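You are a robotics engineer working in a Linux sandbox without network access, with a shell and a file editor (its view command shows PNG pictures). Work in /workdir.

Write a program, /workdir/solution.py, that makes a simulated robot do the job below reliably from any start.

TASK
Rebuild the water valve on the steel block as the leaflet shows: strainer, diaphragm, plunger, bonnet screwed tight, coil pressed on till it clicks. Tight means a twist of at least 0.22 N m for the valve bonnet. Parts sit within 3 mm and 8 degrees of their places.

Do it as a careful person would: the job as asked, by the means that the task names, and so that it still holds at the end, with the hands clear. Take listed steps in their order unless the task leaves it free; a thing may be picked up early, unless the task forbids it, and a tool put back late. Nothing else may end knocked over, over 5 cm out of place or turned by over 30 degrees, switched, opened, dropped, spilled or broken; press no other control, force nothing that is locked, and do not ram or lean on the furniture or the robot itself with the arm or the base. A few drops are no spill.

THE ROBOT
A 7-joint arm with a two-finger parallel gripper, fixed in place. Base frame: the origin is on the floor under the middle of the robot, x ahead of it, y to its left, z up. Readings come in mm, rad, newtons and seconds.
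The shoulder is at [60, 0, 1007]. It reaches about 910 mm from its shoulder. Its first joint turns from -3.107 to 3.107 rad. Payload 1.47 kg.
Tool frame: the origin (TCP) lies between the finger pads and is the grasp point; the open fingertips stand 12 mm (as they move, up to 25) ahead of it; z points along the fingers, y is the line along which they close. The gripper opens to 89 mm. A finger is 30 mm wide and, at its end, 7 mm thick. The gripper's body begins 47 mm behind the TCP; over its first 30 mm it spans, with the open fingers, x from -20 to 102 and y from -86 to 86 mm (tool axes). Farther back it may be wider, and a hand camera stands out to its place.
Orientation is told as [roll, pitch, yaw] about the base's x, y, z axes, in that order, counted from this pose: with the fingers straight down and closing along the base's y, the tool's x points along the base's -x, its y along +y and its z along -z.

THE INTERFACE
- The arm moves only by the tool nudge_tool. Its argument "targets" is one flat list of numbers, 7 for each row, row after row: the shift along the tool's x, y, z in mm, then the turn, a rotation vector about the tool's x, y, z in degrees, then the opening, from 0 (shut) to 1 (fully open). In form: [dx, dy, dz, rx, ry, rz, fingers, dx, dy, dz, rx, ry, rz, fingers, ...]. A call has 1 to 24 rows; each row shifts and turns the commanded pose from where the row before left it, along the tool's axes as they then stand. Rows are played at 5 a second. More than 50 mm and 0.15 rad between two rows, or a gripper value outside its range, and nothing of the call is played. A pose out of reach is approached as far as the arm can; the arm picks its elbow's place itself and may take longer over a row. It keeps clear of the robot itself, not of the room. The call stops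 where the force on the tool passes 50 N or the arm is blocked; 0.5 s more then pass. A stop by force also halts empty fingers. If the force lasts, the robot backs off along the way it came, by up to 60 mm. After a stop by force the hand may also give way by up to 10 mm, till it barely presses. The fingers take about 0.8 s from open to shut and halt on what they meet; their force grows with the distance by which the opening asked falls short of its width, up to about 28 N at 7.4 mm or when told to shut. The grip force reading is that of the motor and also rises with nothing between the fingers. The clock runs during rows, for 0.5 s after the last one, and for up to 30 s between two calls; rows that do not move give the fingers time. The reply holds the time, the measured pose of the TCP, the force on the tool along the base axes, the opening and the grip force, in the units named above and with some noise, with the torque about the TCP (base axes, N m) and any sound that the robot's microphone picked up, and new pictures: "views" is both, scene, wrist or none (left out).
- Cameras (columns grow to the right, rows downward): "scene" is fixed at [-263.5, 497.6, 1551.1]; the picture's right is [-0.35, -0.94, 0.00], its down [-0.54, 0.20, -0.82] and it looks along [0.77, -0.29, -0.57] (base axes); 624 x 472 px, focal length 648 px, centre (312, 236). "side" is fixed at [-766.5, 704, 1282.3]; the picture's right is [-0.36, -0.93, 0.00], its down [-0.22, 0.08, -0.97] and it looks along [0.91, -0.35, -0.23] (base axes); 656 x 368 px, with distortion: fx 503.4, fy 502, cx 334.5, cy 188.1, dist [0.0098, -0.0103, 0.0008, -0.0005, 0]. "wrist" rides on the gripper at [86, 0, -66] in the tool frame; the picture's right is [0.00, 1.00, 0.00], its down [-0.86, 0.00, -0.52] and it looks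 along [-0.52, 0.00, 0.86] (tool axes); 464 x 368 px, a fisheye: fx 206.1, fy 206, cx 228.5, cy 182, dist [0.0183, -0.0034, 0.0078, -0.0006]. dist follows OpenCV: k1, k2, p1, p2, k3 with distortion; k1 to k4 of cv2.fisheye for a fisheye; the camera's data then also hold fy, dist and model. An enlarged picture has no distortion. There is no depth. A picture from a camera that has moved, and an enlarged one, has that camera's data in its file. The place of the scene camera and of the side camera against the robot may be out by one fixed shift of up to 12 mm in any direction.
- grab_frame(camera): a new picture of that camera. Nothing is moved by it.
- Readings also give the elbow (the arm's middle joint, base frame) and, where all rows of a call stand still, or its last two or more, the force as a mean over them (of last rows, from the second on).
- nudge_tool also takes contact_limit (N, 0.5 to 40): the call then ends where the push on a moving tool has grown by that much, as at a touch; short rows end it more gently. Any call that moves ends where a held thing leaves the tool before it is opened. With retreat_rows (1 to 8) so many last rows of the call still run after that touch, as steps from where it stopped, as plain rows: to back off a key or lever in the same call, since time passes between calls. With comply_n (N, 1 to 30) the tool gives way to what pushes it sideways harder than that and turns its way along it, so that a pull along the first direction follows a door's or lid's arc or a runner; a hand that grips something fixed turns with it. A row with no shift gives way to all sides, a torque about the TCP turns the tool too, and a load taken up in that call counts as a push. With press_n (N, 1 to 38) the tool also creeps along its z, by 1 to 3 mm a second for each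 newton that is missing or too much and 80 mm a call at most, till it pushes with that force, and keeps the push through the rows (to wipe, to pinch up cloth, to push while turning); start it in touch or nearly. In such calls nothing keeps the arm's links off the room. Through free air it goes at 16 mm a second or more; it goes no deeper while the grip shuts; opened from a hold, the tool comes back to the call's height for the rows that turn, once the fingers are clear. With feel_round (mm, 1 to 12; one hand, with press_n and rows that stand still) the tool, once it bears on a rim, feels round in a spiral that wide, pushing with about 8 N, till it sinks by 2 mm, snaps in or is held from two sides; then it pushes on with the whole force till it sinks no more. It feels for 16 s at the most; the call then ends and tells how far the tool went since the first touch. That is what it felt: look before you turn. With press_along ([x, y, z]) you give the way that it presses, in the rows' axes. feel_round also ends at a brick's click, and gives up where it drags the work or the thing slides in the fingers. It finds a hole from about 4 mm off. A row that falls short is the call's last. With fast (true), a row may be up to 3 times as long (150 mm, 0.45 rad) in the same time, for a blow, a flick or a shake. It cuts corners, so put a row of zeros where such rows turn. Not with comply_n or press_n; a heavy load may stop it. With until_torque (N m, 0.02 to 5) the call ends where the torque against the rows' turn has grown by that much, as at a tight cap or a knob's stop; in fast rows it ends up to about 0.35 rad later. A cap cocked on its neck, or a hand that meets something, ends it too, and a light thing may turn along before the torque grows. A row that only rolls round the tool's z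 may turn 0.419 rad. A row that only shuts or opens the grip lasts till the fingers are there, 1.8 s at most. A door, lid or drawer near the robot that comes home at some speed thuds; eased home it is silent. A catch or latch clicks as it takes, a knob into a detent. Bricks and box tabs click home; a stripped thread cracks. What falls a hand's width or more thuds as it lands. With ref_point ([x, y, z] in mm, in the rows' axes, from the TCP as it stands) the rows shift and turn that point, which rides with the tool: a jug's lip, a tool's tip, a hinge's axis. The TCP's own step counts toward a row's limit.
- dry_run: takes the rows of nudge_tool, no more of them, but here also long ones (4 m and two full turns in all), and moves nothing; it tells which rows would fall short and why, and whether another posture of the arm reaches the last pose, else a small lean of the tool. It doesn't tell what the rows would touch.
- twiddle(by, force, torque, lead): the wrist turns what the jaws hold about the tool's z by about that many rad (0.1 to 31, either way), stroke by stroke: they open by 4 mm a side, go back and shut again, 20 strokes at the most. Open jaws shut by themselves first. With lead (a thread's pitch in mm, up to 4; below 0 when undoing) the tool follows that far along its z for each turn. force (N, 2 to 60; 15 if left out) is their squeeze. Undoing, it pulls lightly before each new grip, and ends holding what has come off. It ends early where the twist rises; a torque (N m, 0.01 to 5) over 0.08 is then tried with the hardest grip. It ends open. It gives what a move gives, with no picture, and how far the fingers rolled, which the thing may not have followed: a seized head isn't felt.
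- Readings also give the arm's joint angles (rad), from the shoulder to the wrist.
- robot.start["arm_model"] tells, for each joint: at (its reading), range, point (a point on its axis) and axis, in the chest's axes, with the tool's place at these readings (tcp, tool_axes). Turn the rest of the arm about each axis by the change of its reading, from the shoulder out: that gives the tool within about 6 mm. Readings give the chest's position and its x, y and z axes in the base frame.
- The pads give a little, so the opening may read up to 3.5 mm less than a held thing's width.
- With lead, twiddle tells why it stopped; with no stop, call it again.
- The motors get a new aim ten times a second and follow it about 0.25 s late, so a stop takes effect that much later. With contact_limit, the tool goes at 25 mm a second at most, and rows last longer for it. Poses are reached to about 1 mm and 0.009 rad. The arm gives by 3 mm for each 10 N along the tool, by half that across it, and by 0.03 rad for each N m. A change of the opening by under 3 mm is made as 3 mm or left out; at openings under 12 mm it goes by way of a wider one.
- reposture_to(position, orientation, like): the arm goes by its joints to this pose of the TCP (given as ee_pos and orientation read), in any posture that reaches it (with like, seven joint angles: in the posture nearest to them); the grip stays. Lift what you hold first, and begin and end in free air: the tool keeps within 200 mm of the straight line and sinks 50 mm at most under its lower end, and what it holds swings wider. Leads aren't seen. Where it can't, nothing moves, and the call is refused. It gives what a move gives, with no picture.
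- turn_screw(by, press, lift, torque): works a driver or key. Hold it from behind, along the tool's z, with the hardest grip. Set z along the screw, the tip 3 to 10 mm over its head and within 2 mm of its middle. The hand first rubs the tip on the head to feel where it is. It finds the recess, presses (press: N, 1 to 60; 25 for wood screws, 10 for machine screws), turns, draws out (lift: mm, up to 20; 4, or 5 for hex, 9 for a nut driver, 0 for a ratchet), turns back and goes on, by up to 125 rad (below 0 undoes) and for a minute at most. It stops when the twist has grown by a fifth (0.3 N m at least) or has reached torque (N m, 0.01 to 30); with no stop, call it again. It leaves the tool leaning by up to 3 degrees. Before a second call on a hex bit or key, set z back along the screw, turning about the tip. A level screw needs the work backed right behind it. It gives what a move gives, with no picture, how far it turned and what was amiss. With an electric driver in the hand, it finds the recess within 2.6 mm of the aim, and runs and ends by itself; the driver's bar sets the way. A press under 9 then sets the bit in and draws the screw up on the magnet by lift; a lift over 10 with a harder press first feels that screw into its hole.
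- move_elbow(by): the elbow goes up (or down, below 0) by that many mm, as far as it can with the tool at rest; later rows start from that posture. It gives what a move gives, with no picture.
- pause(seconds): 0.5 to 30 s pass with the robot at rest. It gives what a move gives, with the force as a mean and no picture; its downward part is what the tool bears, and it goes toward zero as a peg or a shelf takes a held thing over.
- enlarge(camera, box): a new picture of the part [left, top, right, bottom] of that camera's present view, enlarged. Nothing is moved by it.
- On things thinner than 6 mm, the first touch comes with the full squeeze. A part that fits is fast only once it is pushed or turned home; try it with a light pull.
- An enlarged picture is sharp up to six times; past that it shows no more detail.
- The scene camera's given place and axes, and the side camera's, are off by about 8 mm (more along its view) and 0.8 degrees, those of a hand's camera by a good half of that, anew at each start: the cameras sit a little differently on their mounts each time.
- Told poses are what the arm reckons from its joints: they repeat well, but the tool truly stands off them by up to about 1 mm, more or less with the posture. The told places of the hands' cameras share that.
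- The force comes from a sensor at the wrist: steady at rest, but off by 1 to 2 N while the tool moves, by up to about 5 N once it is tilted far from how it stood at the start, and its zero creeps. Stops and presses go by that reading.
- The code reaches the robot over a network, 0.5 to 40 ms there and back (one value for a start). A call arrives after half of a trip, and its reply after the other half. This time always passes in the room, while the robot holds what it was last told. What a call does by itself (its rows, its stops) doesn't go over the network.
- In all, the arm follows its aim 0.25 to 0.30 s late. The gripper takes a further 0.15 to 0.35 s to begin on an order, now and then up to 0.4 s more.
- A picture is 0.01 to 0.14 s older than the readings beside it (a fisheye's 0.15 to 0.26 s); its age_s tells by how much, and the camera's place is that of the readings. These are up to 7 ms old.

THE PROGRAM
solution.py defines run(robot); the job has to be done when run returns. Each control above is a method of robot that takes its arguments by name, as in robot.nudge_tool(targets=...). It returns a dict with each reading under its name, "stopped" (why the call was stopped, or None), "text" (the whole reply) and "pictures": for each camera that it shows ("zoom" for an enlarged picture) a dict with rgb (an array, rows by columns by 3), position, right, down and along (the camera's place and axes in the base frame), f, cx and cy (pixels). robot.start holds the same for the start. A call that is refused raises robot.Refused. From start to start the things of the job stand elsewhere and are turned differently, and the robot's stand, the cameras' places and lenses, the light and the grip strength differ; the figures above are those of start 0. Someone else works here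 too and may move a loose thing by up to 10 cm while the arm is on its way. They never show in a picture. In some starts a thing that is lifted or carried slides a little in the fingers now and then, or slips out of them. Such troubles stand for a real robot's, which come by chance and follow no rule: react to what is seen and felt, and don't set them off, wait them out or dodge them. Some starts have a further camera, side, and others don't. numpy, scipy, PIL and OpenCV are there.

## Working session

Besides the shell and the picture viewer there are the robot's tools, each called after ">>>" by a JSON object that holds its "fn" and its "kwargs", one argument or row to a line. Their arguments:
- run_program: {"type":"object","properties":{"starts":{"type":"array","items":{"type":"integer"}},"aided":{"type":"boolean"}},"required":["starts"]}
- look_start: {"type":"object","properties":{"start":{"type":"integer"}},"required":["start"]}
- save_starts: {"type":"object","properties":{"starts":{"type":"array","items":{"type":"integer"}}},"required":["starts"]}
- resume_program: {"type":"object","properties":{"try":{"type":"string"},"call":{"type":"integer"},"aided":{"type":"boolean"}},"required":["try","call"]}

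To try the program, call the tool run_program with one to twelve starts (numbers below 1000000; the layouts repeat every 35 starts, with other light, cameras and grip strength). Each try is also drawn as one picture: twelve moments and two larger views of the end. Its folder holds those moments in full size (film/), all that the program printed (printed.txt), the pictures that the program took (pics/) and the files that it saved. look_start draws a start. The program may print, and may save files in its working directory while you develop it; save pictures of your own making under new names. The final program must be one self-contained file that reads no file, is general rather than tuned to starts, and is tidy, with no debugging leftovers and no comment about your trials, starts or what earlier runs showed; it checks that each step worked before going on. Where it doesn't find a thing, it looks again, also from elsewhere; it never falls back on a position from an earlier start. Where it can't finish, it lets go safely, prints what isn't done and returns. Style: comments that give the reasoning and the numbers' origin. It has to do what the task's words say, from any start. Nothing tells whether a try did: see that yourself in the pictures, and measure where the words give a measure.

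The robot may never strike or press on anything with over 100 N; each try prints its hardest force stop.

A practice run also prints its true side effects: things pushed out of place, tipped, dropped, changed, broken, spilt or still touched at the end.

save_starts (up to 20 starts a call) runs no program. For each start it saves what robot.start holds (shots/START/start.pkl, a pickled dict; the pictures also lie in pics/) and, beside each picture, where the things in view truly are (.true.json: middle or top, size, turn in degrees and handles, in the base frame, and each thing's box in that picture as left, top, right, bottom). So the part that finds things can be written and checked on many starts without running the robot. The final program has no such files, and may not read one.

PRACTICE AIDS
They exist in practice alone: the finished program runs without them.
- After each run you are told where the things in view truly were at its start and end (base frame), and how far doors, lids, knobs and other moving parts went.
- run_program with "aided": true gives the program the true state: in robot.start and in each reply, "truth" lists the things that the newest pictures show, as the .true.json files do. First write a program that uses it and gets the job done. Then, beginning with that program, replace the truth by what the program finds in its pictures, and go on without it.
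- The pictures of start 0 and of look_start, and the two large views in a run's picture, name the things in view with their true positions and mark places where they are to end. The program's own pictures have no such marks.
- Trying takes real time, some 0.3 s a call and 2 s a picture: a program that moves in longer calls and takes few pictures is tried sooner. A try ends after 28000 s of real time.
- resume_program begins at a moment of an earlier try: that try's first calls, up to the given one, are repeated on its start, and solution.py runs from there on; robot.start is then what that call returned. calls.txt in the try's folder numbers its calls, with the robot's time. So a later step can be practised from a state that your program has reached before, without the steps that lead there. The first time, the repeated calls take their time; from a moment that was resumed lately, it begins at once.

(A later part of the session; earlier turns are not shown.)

```bash
cd /workdir; cat src/7_*.py
```

```text
# ---------------------------------------------------------------- handling

LEANS = np.array([0, 9, -9, 16, -16, 24, -24]) * DEG  # of the hand against a part's axis, to gain reach
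STEEPEST = 62 * DEG  # a hand tilted further over the table would touch it with the box on its back
HOVER = 7.0  # between a carried part and what it is to meet


def grip_width(part, in_hand):
    """How far apart the pads stand in a grip from above: further than usual on the ends of a tab."""
    return max(part.grip[0], np.ptp(carry(in_hand, part.skin[part.skin[:, 2] > part.grip[1]])[:, 1]))


def top_grip(part, spin, lean):
    """The tool's pose in the part's frame. Leaning lowers one end of the pads, so they hold higher up."""
    _, height, ahead = part.grip
    axes = turn(z=spin) @ pose_of((0, 0, 0), FINGERS_DOWN) @ turn(y=lean)
    return shift(z=height + 12 * np.tan(abs(lean))) @ axes @ shift(-ahead, 0, -fingertip(grip_width(part, inv(axes))))


def stand_off(part, in_hand):
    """How far the hand draws back from a grip to have the part 12 mm past its fingertips, in full view."""
    return fingertip(0) + 12 - carry(in_hand, part.skin)[:, 2].min()


def last_stretch(pose):
    """Poses along the last 30 mm of the way into a grip."""
    return [pose @ shift(z=-back) for back in (0, 15, 30)]


def tip_edges(opening):
    """Points on the two pads' ends, counted from the fingertips' middle."""
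    return np.array([(x, side * (opening / 2 + y), 0) for x in (-15, -5, 5, 15) for side in (-1, 1) for y in (0, 7)])


def on_pads(points):
    """How far each point lies inside the pads' edges. The points are counted from the fingertips' middle."""
    return np.minimum(PAD_HALF - np.abs(points[:, 0]), -points[:, 2])


def square_hold(points):
    """How the pads would meet these points: how far inside their edges, about which y, and how far apart.

    The first is 0 unless they touch at places that face each other within 14 degrees, well inside their friction.
    """
    points = points[on_pads(points) > -1]
    if len(points) < 8:
        return 0, 0, 0
    y = points[:, 1]
    left, right = points[y < y.min() + 0.4], points[y > y.max() - 0.4]
    facing = norm((left.mean(0) - right.mean(0))[::2]) < 0.25 * np.ptp(y) and np.ptp(y) > 3.5
    return facing * min(on_pads(left).max(), on_pads(right).max()), midway(y), np.ptp(y)


def stands(part):
    return tilt_of(part.pose) < 35 * DEG


def grip_spins(part):
    """The ways to hold a part from above, each with its drawback: a round part any way, the coil clear of its terminal.

    A hand can lean only along its pads. Where that gains no reach, the tab is held by its ends and not its flats.
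    """
    if part.repeat == np.pi:
        return zip(circle(4), (0, 20, 0.5, 20))
    if part.repeat:
        return zip(np.radians([-90, -70, -110, 90, 70, 110]), np.arange(6) / 2)
    return zip(circle(18), np.zeros(18))


class Hands(Finder):
    """Takes parts up and puts them down."""

    def approach(self, part, pose):
        """Goes to the stand-off of a grip, looking on the way. Returns the part's pose as seen from there."""
        arm, near, known = self.arm, self.standing_off(part, pose), [(other, other.pose) for other in self.loose()]
        middle, views, poses = part.middle(), [], []
        # Things may have been moved meanwhile. So the first look is from high up, the camera over the part.
        for stop in near @ shift(-70, 0, -50), near:
            if not self.travel(stop):
                if stop is near:
                    raise Upset(f"there is no clear way to the {part.name}")
                continue
            views.append(self.close_up(part, part.pose))
            found, share = self.measure(part, part.pose, views[-1])
            poses.append(found)
            if share < SEEN - 0.07:
                part.mirages.append(middle)
                self.lost_at, part.pose = middle, None
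                raise Upset(f"the {part.name} is not where it was")
            if stop is not near:
                self.review(arm.zoom(middle, 120), middle)
                for other, before in known:  # one that was not found again is at least kept clear of
                    other.pose = before if other.pose is None or other is part else other.pose
        if len(views) == 2:
            self.check_stance(part, views, poses)
        return poses[-1]

    def take(self, part, pose, width, opening):
        """Grips the part with the tool at this pose, corrected by a last look from just above."""
        arm = self.arm
        arm.set_opening(opening)
        found = self.approach(part, pose)
        # The fingers follow the part's axis, and its turn about it only where they hold it by its key.
        change = wrap(heading(found[:3, 2]) - heading(part.pose[:3, 2])) if is_lying(found) else 0.0
        if part.repeat and not is_lying(found):
            change = wrap(heading(found[:3, 0]) - heading(part.pose[:3, 0]), part.repeat)
        pose = shift(*part.middle(found)[:2]) @ turn(z=change) @ shift(*-part.middle()[:2]) @ pose
        part.pose = found
        if abs(change) > 20 * DEG or self.clearance(last_stretch(pose), opening, part).min() < 0.3:
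            raise Upset(f"the {part.name} or its neighbour has moved")
        above = pose @ shift(z=-0.8 * norm(pose[:3, 3] - arm.aim[:3, 3]))
        if arm.feel(arm.corrected(above), arm.corrected(pose), force=5, step=3):
            if norm(arm.tool[:3, 3] - pose[:3, 3]) > 2.5:
                raise Upset(f"the fingers met something beside the {part.name}")
            arm.move([shift(z=1) @ arm.aim])  # that was the ground, a little higher than it looked
        self.shut_on(part, width)
        in_hand = inv(arm.tool) @ found
        # The pads have squared it up and centred it.
        axis, middle = in_hand[:3, 2], part.middle(in_hand)
        squaring = turn(*np.cross(axis, (0, -axis[1], 0)) * (abs(axis[1]) < 0.3))
        in_hand = shift(*middle) @ squaring @ shift(*-middle) @ in_hand
        points = carry(shift(z=-fingertip(width)) @ in_hand, part.skin)
        in_hand = shift(y=-midway(points[on_pads(points) > -2, 1])) @ in_hand
        if part.soft:  # it flattens along the tool's y, so its own y is taken to lie that way
            in_hand = in_hand @ turn(z=heading(in_hand[1, :2]) - np.pi / 2)
            part.squeeze = arm.width / width
        self.held, self.in_hand, self.as_gripped = part, in_hand, in_hand
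        self.held_width, self.taken_from, arm.dropped = arm.width, part.middle(), False
        self.lift()

    def shut_on(self, part, width):
        """The full grip: in a lighter one, a part that touches a rim swings round unfelt."""
        self.arm.set_opening(0)
        # The pads' give hides up to 3.5 mm of the width. A coil caught by its terminal may roll on to its wall.
        least = 0.35 * width if part.soft else min(width, part.grip[0]) - 4.5
        if not max(least, EMPTY) < self.arm.width < width + 2:
            raise Upset(f"the fingers did not get the {part.name}")

    def opening_for(self, part, pose, width):
        """Up to 9 mm of room a side, less where a neighbour is nearer than that."""
        way = last_stretch(pose)
        return max((width + 2 * room for room in (9, 6, 4)),
                   key=lambda opening: min(self.clearance(way, opening, part).min(), (opening - width) / 2 + 3))

    def standing_off(self, part, pose):
        return pose @ shift(z=-stand_off(part, inv(pose) @ part.pose))

    def lift(self):
        """Straight up till the held part is clear of the ground, or of the valve if it was in it."""
        arm, part = self.arm, self.held
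        base = carry(arm.tool @ self.in_hand, part.skin)[:, 2].min()
        in_valve = norm((part.middle(arm.tool @ self.in_hand) - (self.body.pose @ part.seat)[:3, 3])[:2]) < 25
        rise = self.table + part.mouth + HOVER - base if in_valve else self.table + BOARD_RIM + 12 - base
        if rise > 0:
            arm.move(between(arm.aim, shift(z=rise) @ arm.aim, 8))

    def let_go(self, room=6.0):
        """Opens the fingers by so much a side and draws them back past the part."""
        arm, part = self.arm, self.held
        part.pose, width = arm.tool @ self.in_hand, arm.width / part.squeeze
        self.held, part.squeeze = None, 1.0
        arm.set_opening(width + 2 * room + 1)
        arm.back_off(stand_off(part, self.in_hand))

    def let_go_by_feel(self):
        """For a hold that is not known: straight down on to whatever lies below."""
        arm, part = self.arm, self.held
        if arm.width > EMPTY:
            arm.feel(shift(z=self.table + 20 - arm.aim[2, 3]) @ arm.aim, force=4)
        self.held, self.lost_at, part.pose, part.squeeze = None, arm.tool[:3, 3], None, 1.0

    def placings(self, part, in_hand, planned=False):
        """The spins of the part at its seat for which the hand is in reach and clear, least roll first."""
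        home, rise = self.body.pose @ part.seat, shift(z=part.mouth + HOVER - part.seat[2, 3])
        spins = np.arange(0, 2 * np.pi - 0.01, part.repeat or 20 * DEG)
        poses = [(spin, home @ turn(z=spin) @ inv(in_hand)) for spin in spins]
        for spin, pose in sorted(poses, key=lambda entry: norm(rotvec(inv(self.arm.aim) @ entry[1]))):
            gaps = self.clearance([pose, rise @ pose], grip_width(part, in_hand) + 13, part)
            stops = rise @ pose, pose, pose @ shift(z=-min(stand_off(part, in_hand), 30))
            if gaps[0] > 0.5 and gaps[1] > 5 and all(self.reachable(stop, planned) for stop in stops):
                yield spin

    def usable(self, part, grips, planned=False):
        """Those of the grips, each a (tool pose, width), that are clear and in reach."""
        for pose, width in grips:
            if self.clearance(last_stretch(pose), width + 8, part).min() > 0.8 and self.reachable(pose, planned):
                yield pose, width

    def grab(self, part, grips):
        """Takes the part by the first of the grips that the hand can get to. Returns whether there was one."""
        for pose, width in self.usable(part, grips):
            opening = self.opening_for(part, pose, width)
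            if self.route(self.standing_off(part, pose), opening):
                self.take(part, pose, width, opening)
                return True
        return False

    def top_grips(self, part):
        """The grips of an upright part: the roomiest, least leaning and nearest first."""
        upright = shift(*part.pose[:3, 3]) @ turn(z=heading(part.pose[:3, 0]))
        upright, options = part.pose if tilt_of(part.pose) > 4 * DEG else upright, []
        for lean, (spin, drawback) in product(LEANS, grip_spins(part)):
            grip = top_grip(part, spin, lean)
            pose, width = upright @ grip, grip_width(part, inv(grip))
            gap = self.clearance(last_stretch(pose), width + 10, part).min()
            detour = 0 if part.repeat else 0.3 * norm(rotvec(inv(self.arm.aim) @ pose))
            if gap > 1:
                options.append((min(gap, 8) - abs(lean) / DEG / 3 - drawback - detour, pose, width))
        return [(pose, width) for _, pose, width in sorted(options, key=lambda entry: -entry[0])]

    def fits(self, part, grip):
        """Whether the part can be brought into its seat with the tool at this pose in the part's frame."""
        return any(True for _ in self.placings(part, inv(grip), planned=True))

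    def fitting_grips(self, part):
        for pose, width in self.top_grips(part):
            if self.reachable(pose) and self.fits(part, inv(part.pose) @ pose):
                yield pose, width

    def side_grips(self, part):
        """The grips from which a toppled part can be set upright, or an upside-down one on its side.

        The fingers close across the axis, and lean over the part's top end: what they lean now,
        they need not tilt later. The camera is on that side, so that tilting takes it up, not down.
        """
        tip, ground = tilt_of(part.pose), self.ground(part.middle())
        bearings, goal = ([heading(part.pose[:3, 2])], 0) if is_lying(part.pose) else (circle(8), part.tips[0] * DEG)
        skin, options = carry(part.pose, part.skin), []
        for (narrowest, low, high), bearing, lean in product(part.waists, bearings, np.arange(0, 45, 5) * DEG):
            left = max(0, tip - lean - STEEPEST)  # the lean with which it would be set down
            if left > goal + part.rights:
                continue
            waist = carry(part.pose, np.linspace(low, high, 20)[:, None] * UP)
            axes = turn(z=bearing) @ turn(y=lean) @ turn(z=np.pi) @ pose_of((0, 0, 0), FINGERS_DOWN)
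            # A terminal that sticks out to the side is gripped too.
            across = (skin - waist[0])[(low <= part.skin[:, 2]) & (part.skin[:, 2] <= high)] @ axes[:3, 1]
            width = np.ptp(across)
            fingers = np.vstack([box.surface(3.0) for box in finger_boxes(width + 3)[::5]])
            upright = turn(z=bearing) @ turn(y=left - tip) @ turn(z=-bearing)
            base = carry(upright, skin)[:, 2].min()
            # It is better to let go of a part that is near its rest, sits low and is held by its round wall.
            drawback = abs(left - goal) / DEG / 3 + (carry(upright, part.middle())[2] - base + width - narrowest) / 2
            for along in range(-24, 25, 2):
                pose = shift(*waist.mean(0)) @ axes @ shift(along, midway(across), 10 - fingertip(width))
                pose = pose @ shift(z=min(0, carry(pose, fingers)[:, 2].min() - ground - 1.5) / np.cos(lean))
                x, _, z = carry(inv(pose), waist).T
                held = np.mean((np.abs(x) < PAD_HALF - 1) & (z < fingertip(width) - 1.5)) * (high - low)
                spare = carry(upright @ pose, fingers)[:, 2].min() - base
                if held > 2.5 and spare > 1.5 and part.distance(carry(pose, fingers)).min() > 1:
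                    options.append((min(held, 16) + min(spare, 4) - drawback, pose, width))
        return [(pose, width) for _, pose, width in sorted(options, key=lambda entry: -entry[0])]

    def any_grips(self, part):
        """Grips that are only good for moving a part: all in which the pads meet it squarely, the best first."""
        skin = carry(part.pose, np.vstack([solid.surface(1.5) for solid in part.solids]))
        spins = heading(part.pose[:3, 2]) + circle(4) if is_lying(part.pose) else heading(part.pose[:3, 0]) + circle(8)
        tilts = [(0, lean) for lean in (0, 12, -12, 24, -24, 40, -40)] + [(10, 0), (-10, 0)]
        reach, options = part.size // 4 * 4, []
        for spin, tilt in product(spins, tilts):
            frame = tool_pose(part.middle(), spin) @ turn(*np.radians(tilt))
            points = carry(inv(frame), skin)
            for along, depth in product(np.arange(-reach - 8, reach + 9, 4), np.arange(-reach, reach, 2)):
                bite, centre, width = square_hold(points - (along, 0, depth))
                if bite > 2:
                    tips = frame @ shift(along, centre, depth)
                    gap = self.distance(carry(tips, tip_edges(width + 8)), part).min()
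                    # Room counts as much as a firm hold; then come an upright hand, a central hold and a narrow one.
                    worth = min(bite, 6) + min(gap, 4) - np.abs(tilt) @ (0.4, 0.1) - abs(along) / 8 - width / 15
                    if gap > 0.8:
                        options.append((worth, tips @ shift(z=-fingertip(width)), width))
        for _, pose, width in sorted(options, key=lambda entry: -entry[0]):
            if part.distance(carry(pose, hand_skin(width + 4))).min() > 1:
                yield pose, width

    def fetch(self, part):
        """Ends with the part in the fingers, ready for its seat. It is stood up and given room as needed."""
        if not any(self.fits(part, top_grip(part, spin, lean)) for lean in LEANS for spin, _ in grip_spins(part)):
            raise Upset(f"the seat of the {part.name} is out of reach")
        for _ in range(5):
            if stands(part):
                if self.grab(part, self.fitting_grips(part)):
                    return
                self.make_room(part)
            elif self.grab(part, self.side_grips(part)):
                self.see_in_hand()
                self.put_down(self.upright_holds(), self.free_spots(self.taken_from))
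            else:
                self.make_room(part)
            self.survey(part)
        raise Upset(f"the {part.name} does not come to stand where it can be taken")

    def make_room(self, part):
        """Moves a cramped part to an open place as it is, or else a neighbour that hems it in."""
        gaps = {other: norm(other.middle() - part.middle()) for other in self.loose() if other.pose is not None}
        for other in sorted(gaps, key=gaps.get):
            if gaps[other] < 90 and self.grab(other, self.any_grips(other)):
                self.see_in_hand()
                return self.put_down([pose_of((0, 0, 0), self.arm.aim[:3, :3])], self.free_spots())
        raise Upset(f"there is no room to take the {part.name}")

    def free_spots(self, first=None):
        """The most open places on the board, after the one given unless that is at the valve."""
        spots = [first] if first is not None and self.body.distance(first) > 15 else []
        floor = grid(70, 10)
        floor = carry(self.board.pose, floor[np.abs(floor[:, 1]) < 40] + (BOARD_FLOOR + 10) * UP)
        room = [thing.distance(floor) for thing in self.things(self.held, self.board)]
        room = np.min(room + [self.board.solids[-1].distance(carry(inv(self.board.pose), floor))], axis=0)
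        for spot in floor[np.argsort(-np.minimum(room, 45) + 0.1 * norm(floor - floor.mean(0), axis=1))]:
            if len(spots) < 8 and all(norm((spot - other)[:2]) > 25 for other in spots):
                spots.append(spot)
        return spots

    def upright_holds(self):
        """Attitudes of the hand that hold the part as upright as it can tilt, and then less so."""
        # The tilt that would right it. The other way, the camera allows 30 degrees only.
        slant = max(wrap(np.arctan2(self.in_hand[0, 2], -self.in_hand[2, 2]) - 1) + 1, -30 * DEG)
        limits = STEEPEST, STEEPEST - 5 * DEG, STEEPEST - 12 * DEG, 0
        return [pose_of((0, 0, 0), FINGERS_DOWN) @ turn(y=np.clip(slant, -most, most)) for most in limits]

    def settled(self, part, pose):
        """How the part comes to rest if it is let go at this pose on the ground."""
        if tilt_of(pose) > 2 * part.rights:
            return pose
        middle, rocking = part.middle(pose), turn(*unit(np.cross(pose[:3, 2], UP)) * tilt_of(pose))
        return shift(*middle[:2], self.ground(middle)) @ part.resting(rocking @ pose)

    def handy(self, pose):
        """Whether the held part, let go with the tool at this pose, could be taken on towards its seat."""
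        part = self.held
        part.pose = self.settled(part, pose @ self.in_hand)
        grips = self.fitting_grips(part) if stands(part) else self.side_grips(part)
        return any(self.usable(part, grips, planned=True))

    def set_downs(self, attitude, spots):
        """The tool poses that set the held part on the ground with room to let go: roomy and near ones first."""
        arm, part, options = self.arm, self.held, []
        opening = arm.width / part.squeeze + 13
        for (rank, spot), yaw in product(enumerate(spots), circle(12)):
            resting = shift(*spot[:2], self.ground(spot)) @ part.resting(turn(z=yaw) @ attitude @ self.in_hand)
            way = [resting @ inv(self.in_hand) @ shift(z=-back) for back in (0, 30, 60)]
            swept = np.vstack([carry(resting, part.skin)] + [carry(pose, hand_skin(opening)) for pose in way])
            if self.distance(swept + 10 * UP).min() > 6 and self.clearance(way[:1], opening)[0] > 0.8:
                if all(self.reachable(pose) for pose in way[::2]):
                    room = min([25] + [other.distance(swept).min() for other in self.screens(part)])
                    options.append((norm(rotvec(inv(arm.aim) @ way[0])) + 0.3 * rank - room / 6, way[0]))
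        return [pose for _, pose in sorted(options, key=lambda entry: entry[0])]

    def put_down(self, attitudes, spots):
        """Sets the held part down and lets go, with the first attitude that has room, turned any way."""
        arm, part = self.arm, self.held
        for attitude in attitudes:
            poses = self.set_downs(attitude, spots)
            for pose in chain(filter(self.handy, poses[:40]), poses):
                if self.travel(shift(z=20) @ pose):
                    arm.feel(*[arm.corrected(shift(z=z) @ pose) for z in (6, -4)], force=3, step=1.5)
                    self.let_go()
                    self.lost_at, part.pose = part.middle(), self.settled(part, part.pose)
                    return
        raise Upset(f"there is no room to put the {part.name} down")
```

```bash
cd /workdir; cat src/8_*.py
```

```text
# ---------------------------------------------------------------- the job

TIGHT_AT, PITCH = 43.7, 2.3  # the bonnet's base over the table when it is home, and its thread
TWIST = 0.26  # N m: the 0.22 asked and a margin for the sensor's noise; the pads slip at about twice this
RIBS = 20
CREEP = 0.033  # rad a row near home; four of these make a brisk row, of the 0.15 allowed
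CLICKED_AT = 66.5  # the coil's base once its clip has taken
# How far a tab or terminal may be turned, of the task's 8 degrees. Later steps and measuring each add about 1.
TURN_AT_FIRST, TURN_AT_LAST = 4 * DEG, 7 * DEG
ATTEMPTS = 10


class Job(Hands):
    block_yaw = None  # before the screwing, which can drag the block round: it lies loose on the table

    def insert(self, part):
        """Lowers the held part into its seat, by sight and then by feel, and lets go."""
        arm = self.arm
        rise = part.mouth + HOVER - part.seat[2, 3]

        def pose_at(height, spin):
            return self.body.pose @ part.seat @ shift(z=height) @ turn(z=spin) @ inv(self.in_hand)

        def off_seat():
            return inv(self.body.pose @ part.seat) @ arm.tool @ self.in_hand

        def line_up():
            for spin in self.placings(part, self.in_hand):
                if self.travel(pose_at(rise, spin)):
                    return spin
            raise Upset(f"there is no clear way to the valve with the {part.name}")

        self.see_in_hand()
        spin = line_up()
        # The seats forgive about 1 mm. A part that catches although it seems in line is tried a little
        # to each side: first along the tool's x, in which the camera is least sure.
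        for offset in (0, 0), (0, 0), (1.3, 0), (-1.3, 0), (0, 1.1), (0, -1.1):
            for _ in range(3):
                self.see_in_hand()
                self.track_body()
                off = off_seat()
                if norm(off[:2, 3]) < 3 and tilt_of(off) < 2 * DEG and off[2, 3] > rise - HOVER + 3:
                    break
                spin = line_up()
            if self.clearance([pose_at(0, spin)], arm.width)[0] < 0:
                raise Upset(f"the {part.name} has slid too far in the fingers")
            aside = shift(*arm.tool[:2, :2] @ offset)
            arm.feel(*[aside @ arm.corrected(pose_at(height, spin)) for height in (rise - HOVER + 2, -3)], force=4)
            if off_seat()[2, 3] < (part.rim - part.seat[2, 3]) / 2:
                return self.let_go()
            self.lift()
        raise Upset(f"the {part.name} does not go in")

    def install(self, part):
        """Fetches a part, puts it in and makes sure that it is there."""
        if part in self.fitted:
            return
        if not (self.near_valve(part) and self.seated(part, part.seat, TURN_AT_FIRST)):
            if part.pose is None or not self.near_valve(part):
                self.survey(part)
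            self.fetch(part)
            self.arm.heard = ""
            self.insert(part)
            if not self.seated(part, part.seat, TURN_AT_FIRST):
                raise Upset(f"the {part.name} does not sit right")
        self.fitted.append(part)
        self.lost_at = None

    def near_valve(self, part):
        place = self.lost_at if part.pose is None else part.middle()
        return place is not None and norm((place - (self.body.pose @ part.seat)[:3, 3])[:2]) < 25

    def over_chamber(self, height):
        """A point on the bonnet's axis with the base's axes, which stay put if the block is dragged round."""
        return shift(*carry(self.body.pose, np.array([CHAMBER_X, 0, height])))

    def arc(self, bonnet):
        """The longest run of grips round the bonnet, clockwise, that are in reach and clear all the way down."""
        best, opening = [], bonnet.grip[0] + 14
        outward = heading(bonnet.pose[:3, 3] - self.arm.joints.shoulder)
        for lean in LEANS:
            grips = []
            for roll in np.arange(-2.6, 2.61, 4 * CREEP):
                grip = top_grip(bonnet, outward - np.pi - roll, lean)
                ends = [self.over_chamber(height) @ grip for height in (TIGHT_AT, bonnet.seat[2, 3] + 14)]
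                clear = self.clearance(ends, opening, bonnet).min() > 4
                grips = grips + [grip] if clear and all(self.reachable(pose) for pose in ends) else []
                best = grips if len(grips) > len(best) else best
            if len(best) > 15:
                break
        if len(best) < 6:
            raise Upset("there is no room to turn the bonnet")
        return best

    def read_bonnet(self, bonnet):
        """The bonnet's height in the body's frame, and the turn of its ribs within their spacing."""
        self.track_body()
        view = self.arm.zoom(bonnet.middle(), bonnet.size + 6)
        axis = self.body.pose @ shift(CHAMBER_X)
        guesses = [axis @ shift(z=bonnet.pose[2, 3] - self.table + dz) for dz in (0, -1.5, 1.5)]
        tries = [fit([view], bonnet, guess, [.15, .15, 2, .004, .004, 0], 1.5) for guess in guesses]
        pose, share = max(tries, key=lambda entry: entry[1])
        if share < SEEN:
            if bonnet.pose[2, 3] > self.table + bonnet.seat[2, 3] - 1:  # the thread has not taken: put it on anew
                self.fitted.remove(bonnet)
            raise Upset("the bonnet does not sit square on the valve")
        bonnet.pose = pose
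        angles = heading(carry(inv(axis), view.eye)) + np.linspace(-1, 1, 120) * 2 * np.pi / RIBS * 2
        wall = np.array([np.c_[23 * np.cos(angles), 23 * np.sin(angles), z + 0 * angles] for z in range(5, 16, 2)])
        pixels = view.project(carry(bonnet.pose, wall)).astype(np.float32)
        shade = cv2.remap(view.rgb.mean(2).astype(np.float32), pixels, None, cv2.INTER_LINEAR).mean(0)
        ribs = np.angle(np.sum(np.gradient(shade) * np.hanning(len(shade)) * np.exp(1j * RIBS * angles))) / RIBS
        return bonnet.pose[2, 3] - self.table, ribs

    def turn_till_resisted(self, poses, zero):
        """Returns whether the twist rose on the way. A call counts the rise from its own start, so it starts slack."""
        for first in range(0, len(poses), 24):
            if self.arm.torque[2] - zero > 0.1 or self.arm.play(poses[first:first + 24], until_torque=0.2):
                return True
        return False

    def bears_twist(self, poses, zero):
        """Winds the wrist on pose by pose. Returns whether the twist stood above TWIST at three rests running.

        The block slides at little more than that, so it is watched while the twist is up.
        """
        arm, twists, first = self.arm, [], heading(self.body.pose[:3, 0])
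        for count, pose in enumerate(poses):
            arm.play([pose])
            twists.append(arm.torque[2] - zero)
            if count % 3 == 2 and max(twists[-3:]) > TWIST / 2:
                self.track_body()
                if abs(wrap(heading(self.body.pose[:3, 0]) - first)) > 3 * DEG:
                    break
        return any(min(twists[i - 3:i]) > TWIST for i in range(3, len(twists) + 1))

    def stroke(self, bonnet, grips, height):
        """Grips, turns, opens and winds back. Returns whether the bonnet bore the twist from the very start."""
        arm, width, zero = self.arm, bonnet.grip[0], self.arm.torque[2]

        def pose_at(angle, z):
            return arm.corrected(self.over_chamber(z) @ turn(z=-angle) @ grips[0])

        angles = CREEP * np.arange(4 * len(grips) - 3)
        heights = height - PITCH * angles / (2 * np.pi)
        # Till the thread has taken, it is pressed on lightly: 1 mm of the arm's give is 2 to 3 N.
        press = 1.0 if height > bonnet.seat[2, 3] - 1 else 0.0
        poses = [pose_at(angle, z - press) for angle, z in zip(angles, heights)]
        self.shut_on(bonnet, width)
        # It resists over its last 0.7 mm, and the height is good to 0.6 mm. Above both, the rows are brisk.
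        rows = [pose for i, pose in enumerate(poses) if i % 4 == 0 or heights[i] < TIGHT_AT + 1.3]
        resisted = self.turn_till_resisted(rows[1:], zero)
        met = arm.got_to(poses)
        # The twist that the pads pass on comes and goes with the bonnet's corners, and a snag often gives
        # way between two of them. So the wrist winds on past both: by 45 degrees.
        bore_it = resisted and self.bears_twist(poses[met + 1:][:24], zero)
        done = arm.got_to(poses)
        arm.set_opening(width + 14)
        bonnet.pose = shift(z=heights[done] - height) @ bonnet.pose
        arm.move([pose_at(angle, heights[done]) for angle in [*angles[done:0:-4], 0]])
        return bore_it and angles[met] < 20 * DEG

    def screw_down(self, bonnet):
        """Turns the bonnet home stroke by stroke.

        Near home it can snag and bear the twist for a whole grip, and yet go on in the next. So it counts
        as tight once it is down and has borne the twist in three grips running while its ribs stayed put.
        """
        self.install(bonnet)
        arm, grips = self.arm, self.arc(bonnet)
        arm.set_opening(bonnet.grip[0] + 14)
        grip = self.over_chamber(bonnet.pose[2, 3] - self.table) @ grips[0]
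        if not self.travel(self.drawn_in(self.standing_off(bonnet, grip))):
            raise Upset("there is no clear way to the bonnet")
        height, _ = self.read_bonnet(bonnet)
        if arm.feel(*[arm.corrected(self.over_chamber(height + z) @ grips[0]) for z in (14, 0)], force=5, step=3):
            raise Upset("the fingers met something beside the bonnet")
        arm.move([arm.aim])
        (height, ribs), stood = self.read_bonnet(bonnet), 0
        if self.block_yaw is None:
            self.block_yaw = heading(self.body.pose[:3, 0])
        for _ in range(40):
            bore_it = self.stroke(bonnet, grips, height)
            before, (height, ribs) = ribs, self.read_bonnet(bonnet)
            # The ribs are good to 2 degrees. Within one rib's spacing, they tell how far it went.
            stood = stood + 1 if bore_it and abs(wrap(ribs - before, 2 * np.pi / RIBS)) < 4 * DEG else 0
            # If the block keeps giving way first, further grips would turn only the block.
            dragged = abs(wrap(heading(self.body.pose[:3, 0]) - self.block_yaw))
            if height < TIGHT_AT + 1.5 and (stood >= 3 or bore_it and dragged > 15 * DEG):
                return arm.back_off(stand_off(bonnet, inv(grips[0])))
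            if dragged > 22 * DEG:  # one more stroke could take it past the task's 30
                raise GiveUp("the block turns before the bonnet is tight")
        raise Upset("the bonnet does not come tight")

    def clicked(self):
        """Whether the clip was heard since the last part was put on."""
        return "snap" in self.arm.heard or "click" in self.arm.heard

    def press_home(self, coil):
        """Presses on the coil's top, a fingertip each side of the bonnet's tube, till its clip takes.

        The grip alone would slide at 16 N, and the clip needs about 20.
        """
        self.install(coil)
        if self.clicked():
            return
        arm, opening = self.arm, 18.5
        arm.set_opening(opening)
        top = self.body.pose @ coil.seat @ shift(z=coil.height)
        # Leaning, the fingertips bear with their lower edge, so that edge goes over the middle.
        poses = [top @ turn(z=spin) @ pose_of((0, 0, 0), FINGERS_DOWN) @ turn(y=lean)
                 @ shift(PAD_HALF * np.sign(lean), 0, -fingertip(opening)) for lean in LEANS for spin in circle(12)]
        poses.sort(key=lambda pose: 10 * tilt_of(pose @ turn(y=np.pi)) + norm(rotvec(inv(arm.aim) @ pose)))
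        pose = next((p for p in poses if self.reachable(p) and self.travel(shift(z=14) @ p)), None)
        if pose is None:
            raise Upset("there is no clear way to the top of the coil")
        before = self.body.pose
        self.track_body()
        pose = arm.corrected(self.body.pose @ inv(before) @ pose)
        touched = arm.feel(shift(z=8) @ pose, shift(z=-6) @ pose, force=4)
        if not touched or arm.tool[2, 3] > pose[2, 3] + 2.5:
            raise Upset("the fingers did not land on the coil")
        landed = arm.aim
        for force in 26, 36:  # each push counts from a slack arm; arm and fingers give by under 1 mm a newton
            arm.feel(shift(z=-0.9 * force) @ landed, force=force, step=1)
            arm.move(between(arm.aim, shift(z=3) @ landed, 8))
            if self.clicked():
                return arm.move(between(arm.aim, shift(z=25) @ pose, 8))
        self.fitted.remove(coil)  # how it sits is looked at again before another push
        raise Upset("the coil has not clicked")

    def check_result(self):
        """A last look at the two parts that still show."""
        strainer, coil = self.parts[0], self.parts[-1]
        self.install(strainer)
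        if not self.seated(strainer, strainer.seat, TURN_AT_LAST):
            self.fitted.remove(strainer)
            raise Upset("the strainer does not sit right")
        known = coil.pose
        if not self.seated(coil, shift(CHAMBER_X, 0, CLICKED_AT), TURN_AT_LAST):
            coil.pose = known
            raise Upset("the coil does not sit right")

    def stand_clear(self):
        self.arm.set_opening(self.arm.width + 14)
        self.arm.back_off(50)
        self.arm.raise_elbow()

    def recover(self):
        """Ends with the hand empty and clear, and with the valve's place known."""
        if self.held:
            self.arm.play([self.arm.aim] * 6)  # fingers that have lost their hold need time to shut
            if not self.holding():
                self.let_go_by_feel()
        if self.held:
            self.lift()
        else:
            self.stand_clear()
        if self.valve_lost:
            self.refind_body()
        if self.held:
            with suppress(Upset):  # unseen, it still goes down by feel
                self.see_in_hand()
            self.put_down(self.upright_holds(), self.free_spots(self.taken_from))

    def rebuild(self):
        bonnet, coil = self.parts[3:]
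        self.to_do = [("find the valve and the parts", self.get_bearings)]
        self.to_do += [(f"fit the {part.name}", partial(self.install, part)) for part in self.parts[:4]]
        self.to_do += [("screw the bonnet tight", partial(self.screw_down, bonnet)),
                       ("fit the coil", partial(self.install, coil)),
                       ("press the coil home", partial(self.press_home, coil)),
                       ("check the result", self.check_result),
                       ("take the hand away", self.stand_clear)]
        while self.to_do:
            name, step = self.to_do[0]
            for attempt in range(ATTEMPTS):
                try:
                    if attempt:
                        self.recover()
                    step()
                    break
                except GiveUp:
                    raise
                except Exception as trouble:  # an upset, a refused call or a fit with no solution: look afresh
                    print(f"{name}: {trouble}")
            else:
                raise GiveUp(f"{ATTEMPTS} attempts to {name} failed")
            self.to_do.pop(0)

    def let_go_safely(self):
        """Sets down what is held, if need be on whatever lies below, and stands clear."""
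        self.valve_lost = False
        with suppress(Exception):
            return self.recover()
        with suppress(Exception):
            if self.held:
                self.let_go_by_feel()
            self.stand_clear()


def run(robot):
    job = Job(robot)
    try:
        job.rebuild()
        print("The valve is rebuilt.")
    except GiveUp as reason:
        job.let_go_safely()
        print(f"Stopped: {reason}. Not done: {', '.join(name for name, _ in job.to_do)}.")
```

```bash
cd /workdir; ls runs | tail -15; ls runs/043_start104 | head; grep -n -i "leaflet" runs/043_start104/dbg.txt | head -20; sed -n 1,200p runs/043_start104/calls.txt | awk 'NR>=1' | cut -c1-160 | sed -n 60,140p
```

```text
042_start72
042_start85
042_start99
043_start1
043_start10
043_start104
043_start108
043_start2
043_start28
043_start30
043_start4
043_start60
043_start72
043_start85
043_start99
calls.txt
dbg.txt
film
film.png
log.pkl
pics
printed.txt
solution.py
37:MOVED [174] leaflet [671.0, -51.0, 883.0] -> [677.0, -46.0, 883.0] t0 tcp [623.1, 155.3, 846.2]
60 104.6 s nudge_tool
61 104.6 s enlarge
62 105.1 s enlarge
63 105.9 s enlarge
64 106.3 s enlarge
65 107.1 s enlarge
66 108.1 s enlarge
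67 108.9 s enlarge
68 110.8 s nudge_tool
69 116.3 s nudge_tool
70 119.9 s nudge_tool
71 121.0 s move_elbow
72 122.2 s nudge_tool
73 122.2 s enlarge
74 122.8 s enlarge
75 122.9 s enlarge
76 123.4 s enlarge
77 127.0 s nudge_tool
78 128.2 s nudge_tool
79 130.7 s nudge_tool
80 131.9 s nudge_tool
81 131.9 s enlarge
82 134.8 s nudge_tool
83 136.2 s nudge_tool
84 137.9 s nudge_tool
85 138.0 s enlarge
86 140.9 s nudge_tool
87 145.5 s nudge_tool
88 148.4 s nudge_tool
89 149.6 s nudge_tool
90 153.5 s nudge_tool
91 154.9 s nudge_tool
92 157.0 s nudge_tool
93 158.5 s nudge_tool
94 162.6 s nudge_tool
95 162.7 s enlarge
96 162.8 s enlarge
97 163.2 s enlarge
98 164.9 s nudge_tool
99 170.6 s nudge_tool
100 173.6 s nudge_tool
101 175.2 s move_elbow
102 176.4 s nudge_tool
103 176.5 s enlarge
104 176.8 s enlarge
105 178.5 s nudge_tool
106 180.2 s nudge_tool
107 181.4 s nudge_tool
108 181.4 s enlarge
109 183.7 s nudge_tool
110 185.1 s nudge_tool
111 186.6 s nudge_tool
112 186.7 s enlarge
113 188.4 s nudge_tool
114 193.8 s nudge_tool
115 194.8 s nudge_tool
116 195.7 s nudge_tool
117 196.9 s nudge_tool
118 196.9 s enlarge
119 197.2 s enlarge
120 200.8 s nudge_tool
121 201.9 s nudge_tool
122 203.7 s nudge_tool
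123 205.3 s nudge_tool
124 205.4 s enlarge
125 205.5 s enlarge
126 207.3 s nudge_tool
127 207.4 s enlarge
128 207.4 s enlarge
129 210.6 s nudge_tool
130 210.6 s enlarge
131 210.8 s enlarge
132 230.5 s nudge_tool
133 235.9 s nudge_tool
134 237.2 s nudge_tool
135 238.4 s nudge_tool
136 239.4 s nudge_tool
137 240.5 s nudge_tool
138 240.6 s enlarge
139 240.7 s enlarge
140 242.0 s nudge_tool
```

```bash
cd /workdir; cat dev/tail.py dev/tail2.py; cat runs/043_start104/printed.txt | head -40
```

```text
# ================= debugging tail (never part of the final program)
import pickle as _pk, time as _tm, traceback as _tb
np.set_printoptions(precision=2,suppress=True,linewidth=170)
import builtins as _bi
_DF=open('dbg.txt','w') if __name__!='solution' or not __import__('os').path.exists('src') else None
_SEEN=[]
def print(*a,**k):
    _bi.print(*a,file=_DF,flush=True)
    if not str(a[0]).startswith(' ') and _SEEN.count(a[0])<2: _SEEN.append(a[0]); _bi.print(*a)
    _e=__import__('sys').exc_info()[1]
    if _e is not None and not isinstance(_e,(Upset,GiveUp)) and ': ' in str(a[0]): _bi.print(_tb.format_exc()[-900:],file=_DF,flush=True)
_LOG=[]; _T={}; _t0=_tm.time()
def _truth(r):
    for t in r.get('truth') or []: _T[t['name'].split()[-1]]=t
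_last=['']
class _Spy:
    def __init__(s,r): s._r=r; s.start=r.start; s.Refused=r.Refused; s.t=0; _truth(r.start)
    def __getattr__(s,n):
        f=getattr(s._r,n)
        def g(**k):
            r=f(**k); _old=dict(_T); _truth(r); s.t=r.get('t',s.t)
            for _n,_t in _T.items():
                _o=_old.get(_n); _h=_J.held.name if _J.held else ''
                if _o and _n!=_h and _n!=_last[0] and norm(np.subtract(_o['centre'],_t['centre']))>4: print(f'MOVED [{s.t:.0f}] {_n} {_o["centre"]} -> {_t["centre"]} t{_t.get("tilt")} tcp {r.get("ee_pos")}')
            if r.get('truth'): _last[0]=_J.held.name if _J.held else ''
            if r.get('stopped'): print(f'      [{s.t:.0f}] {n} stopped: {r["stopped"][:70]} F={r.get("wrist_force")} T={r.get("ft_torque")}')
            if r.get('heard'): print(f'      [{s.t:.0f}] HEARD {r["heard"]}')
            for kk in r:
                if 'short' in kk: print('      ',kk,r[kk])
            return r
        return g
_view=Arm.view
def _v(self,pic):
    v=_view(self,pic); v.idx=len(_LOG)
    _LOG.append(dict(pic=pic,tool=self.tool.copy(),width=self.width,mend=self.mend.copy(),truth=dict(_T),q=self.angles.copy(),tag='',fits=[])); return v
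Arm.view=_v
_fit=fit
def fit(views,thing,guess,doubt,reach,others=(),about=None):
    pose,share=_fit(views,thing,guess,doubt,reach,others,about)
    i=getattr(views[-1],'idx',None)
    if i is not None: _LOG[i]['fits'].append(dict(name=thing.name,guess=guess,pose=pose,share=share,doubt=doubt,reach=reach,about=about,others=[(o.name,o.pose.copy()) for o in others]))
    return pose,share
_move=Arm.move
def _m(self,poses):
    q=self.angles
    for p in poses:
        s=self.joints.solve(q,p); q=q if s is None else s[0]
    _move(self,poses); gap=inv(poses[-1])@self.tool
    if abs(q-self.angles).max()>.25 or norm(gap[:3,3])>1.5 or norm(rotvec(gap))>.012: print('      move: gap',gap[:3,3],rotvec(gap)/DEG,'q',self.angles,'dq',self.angles-q)
Arm.move=_m
def _wrapm(cls,name,fmt=None):
    f=getattr(cls,name)
    def g(self,*a,**k):
        t=_tm.process_time(); r=f(self,*a,**k)
        print(f'  [{self.robot.t:.0f}s pic {len(_LOG)} cpu {_tm.process_time()-t:.1f}] {name}',*[x.name for x in a if hasattr(x,'name')],fmt(self,r,*a) if fmt else '')
        return r
    setattr(cls,name,g)
def _ps(p): return 'None' if p is None else f'{p[:3,3]} y{heading(p[:3,0])/DEG:.1f} t{tilt_of(p)/DEG:.1f}'
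def _tr(n):
    t=_T.get(n); return '' if not t else f'TRUE {t["centre"]} y{t.get("yaw")} t{t.get("tilt")}'
_wrapm(Bench,'locate_board',lambda s,r:_ps(s.board.pose)+_tr('board'))
_wrapm(Bench,'map_obstacles',lambda s,r,*a:(f'{_ps(s.leaflet.pose@shift((s.leaflet.solids[0].low[0]+s.leaflet.solids[0].high[0])/2))} w{(s.leaflet.solids[0].high-s.leaflet.solids[0].low)[0]:.0f}' if s.leaflet else 'NO LEAFLET')+f' clutter {0 if s.clutter is None else s.clutter.n} '+_tr('leaflet'))
_wrapm(Bench,'find_body',lambda s,r,*a:_ps(r)+_tr('body'))
_wrapm(Bench,'calibrate',lambda s,r:_ps(s.body.pose)+f' mend {s.arm.mend[:3,3]} {rotvec(s.arm.mend)/DEG}')
def _tp(part,pose):
    t=_T.get(part.name)
    if pose is None: return 'None '+_tr(part.name)
    if not t: return _ps(pose)
    c=carry(pose,np.array([0,3. if part.name=='coil' else 0,dict(strainer=13.3,diaphragm=10,plunger=14,bonnet=28,coil=14)[part.name]]))
    return f'err {c-t["centre"]} y{heading(pose[:3,0])/DEG:.1f}/{t["yaw"]} t{tilt_of(pose)/DEG:.1f}/{t["tilt"]}'
_wrapm(Finder,'measure',lambda s,r,p,*a:f'{r[1]:.2f} '+_tp(p,r[0]))
_wrapm(Finder,'hunt',lambda s,r,p,*a:_tp(p,r))
_wrapm(Finder,'survey')
_cs=Finder.check_stance
def _c(self,part,views,poses):
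    try: _cs(self,part,views,poses)
    finally:
        f=_LOG[views[-1].idx]['fits'][-1]; print(f'    stance {part.name} {f["share"]:.2f} rise {part.middle(f["pose"])[2]-part.middle(poses[-1])[2]:.1f} lean {norm(f["pose"][:3,2]-poses[-1][:3,2])/DEG:.1f}',_tp(part,f['pose']))
Finder.check_stance=_c
_wrapm(Finder,'track_body',lambda s,r,*a:f'{_LOG[-1]["fits"][-1]["share"]:.2f} '+_ps(s.body.pose))
_wrapm(Finder,'see_in_hand',lambda s,r:f'{[round(float(f["share"]),2) for f in _LOG[-1]["fits"]]} w{s.arm.width} in_hand {s.in_hand[:3,3]} sl{np.arctan2(s.in_hand[0,2],-s.in_hand[2,2])/DEG:.1f} seat {(inv(s.body.pose@s.held.seat)@s.held.pose)[:3,3]} '+_tp(s.held,s.held.pose)+f' TH{carry(inv(s.arm.tool),np.array(_T[s.held.name]["centre"]))}')
_wrapm(Finder,'seated',lambda s,r,p,seat,*a:f'{r} {[round(float(f["share"]),2) for f in _LOG[-1]["fits"]]} '+('' if p.pose is None else _ps(inv(s.body.pose@seat)@p.pose))+' '+_tp(p,p.pose))
_wrapm(Hands,'take',lambda s,r,*a:f'w{s.arm.width} tilt {norm(split(s.arm.tool)[1])/DEG:.0f} q7 {s.arm.angles[6]:.2f}')
_wrapm(Hands,'fetch'); _wrapm(Hands,'make_room'); _wrapm(Hands,'put_down',lambda s,r,*a:f'tilt {norm(split(s.arm.tool)[1])/DEG:.0f}')
_wrapm(Job,'insert',lambda s,r,*a:f'tilt {norm(split(s.arm.tool)[1])/DEG:.0f} q7 {s.arm.angles[6]:.2f}')
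_wrapm(Job,'arc',lambda s,r,*a:len(r)); _wrapm(Job,'read_bonnet',lambda s,r,b:f'z {r[0]:.2f} ribs {r[1]/DEG:.1f} sh {max(f["share"] for f in _LOG[-1]["fits"]):.2f} '+_tr('bonnet')+f' body y{_T.get("body",{}).get("yaw")}')
_wrapm(Job,'press_home'); _wrapm(Job,'recover')
_init=Job.__init__
def _i(self,robot):
    global _J
    _J=self; _init(self,robot)
Job.__init__=_i
_run=run
def run(robot):
    robot=_Spy(robot)
    try: _run(robot)
    except Exception: _tb.print_exc(file=__import__('sys').stdout)
    finally:
        for l in _LOG: l['table']=_J.table; l['board']=_J.board.pose; l['body']=_J.body.pose; l['leaflet']=_J.leaflet and (_J.leaflet.pose,_J.leaflet.solids[0].low,_J.leaflet.solids[0].high)
        _pk.dump(_LOG,open('log.pkl','wb')); print('real',_tm.time()-_t0,'robot',robot.t)
_bt=Job.bears_twist
def _b(self,b,z):
    tw=[]; pl=self.arm.play
    def p(poses,**k):
        r=pl(poses,**k); tw.append(self.arm.torque[2]-z); return r
    self.arm.play=p
    try: r=_bt(self,b,z)
    finally: del self.arm.play
    print('      bears',r,' '.join(f'{100*t:.0f}' for t in tw)); return r
Job.bears_twist=_b
_wrapm(Job,'stroke',lambda s,r,*a:r); _wrapm(Job,'screw_down')
MOVED [40] body [728.0, 217.0, 778.0] -> [798.0, 177.0, 778.0] t0 tcp [641.2, 159.4, 864.2]
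find the valve and the parts: the valve is not where it was
MOVED [174] leaflet [671.0, -51.0, 883.0] -> [677.0, -46.0, 883.0] t0 tcp [623.1, 155.3, 846.2]
fit the plunger: the move was stopped (stopped in row 13: the held thing left the tool; the commanded pose is now the measured one)
fit the bonnet: the move was stopped (stopped in row 5: the held thing left the tool; the commanded pose is now the measured one)
fit the coil: the move was stopped (stopped in row 24: the held thing left the tool; the commanded pose is now the measured one)
fit the coil: the coil is nowhere to be seen
fit the coil: the coil is nowhere to be seen
Stopped: 10 attempts to fit the coil failed. Not done: fit the coil, press the coil home, check the result, take the hand away.
real 1775.4075541496277 robot 1483.6
```

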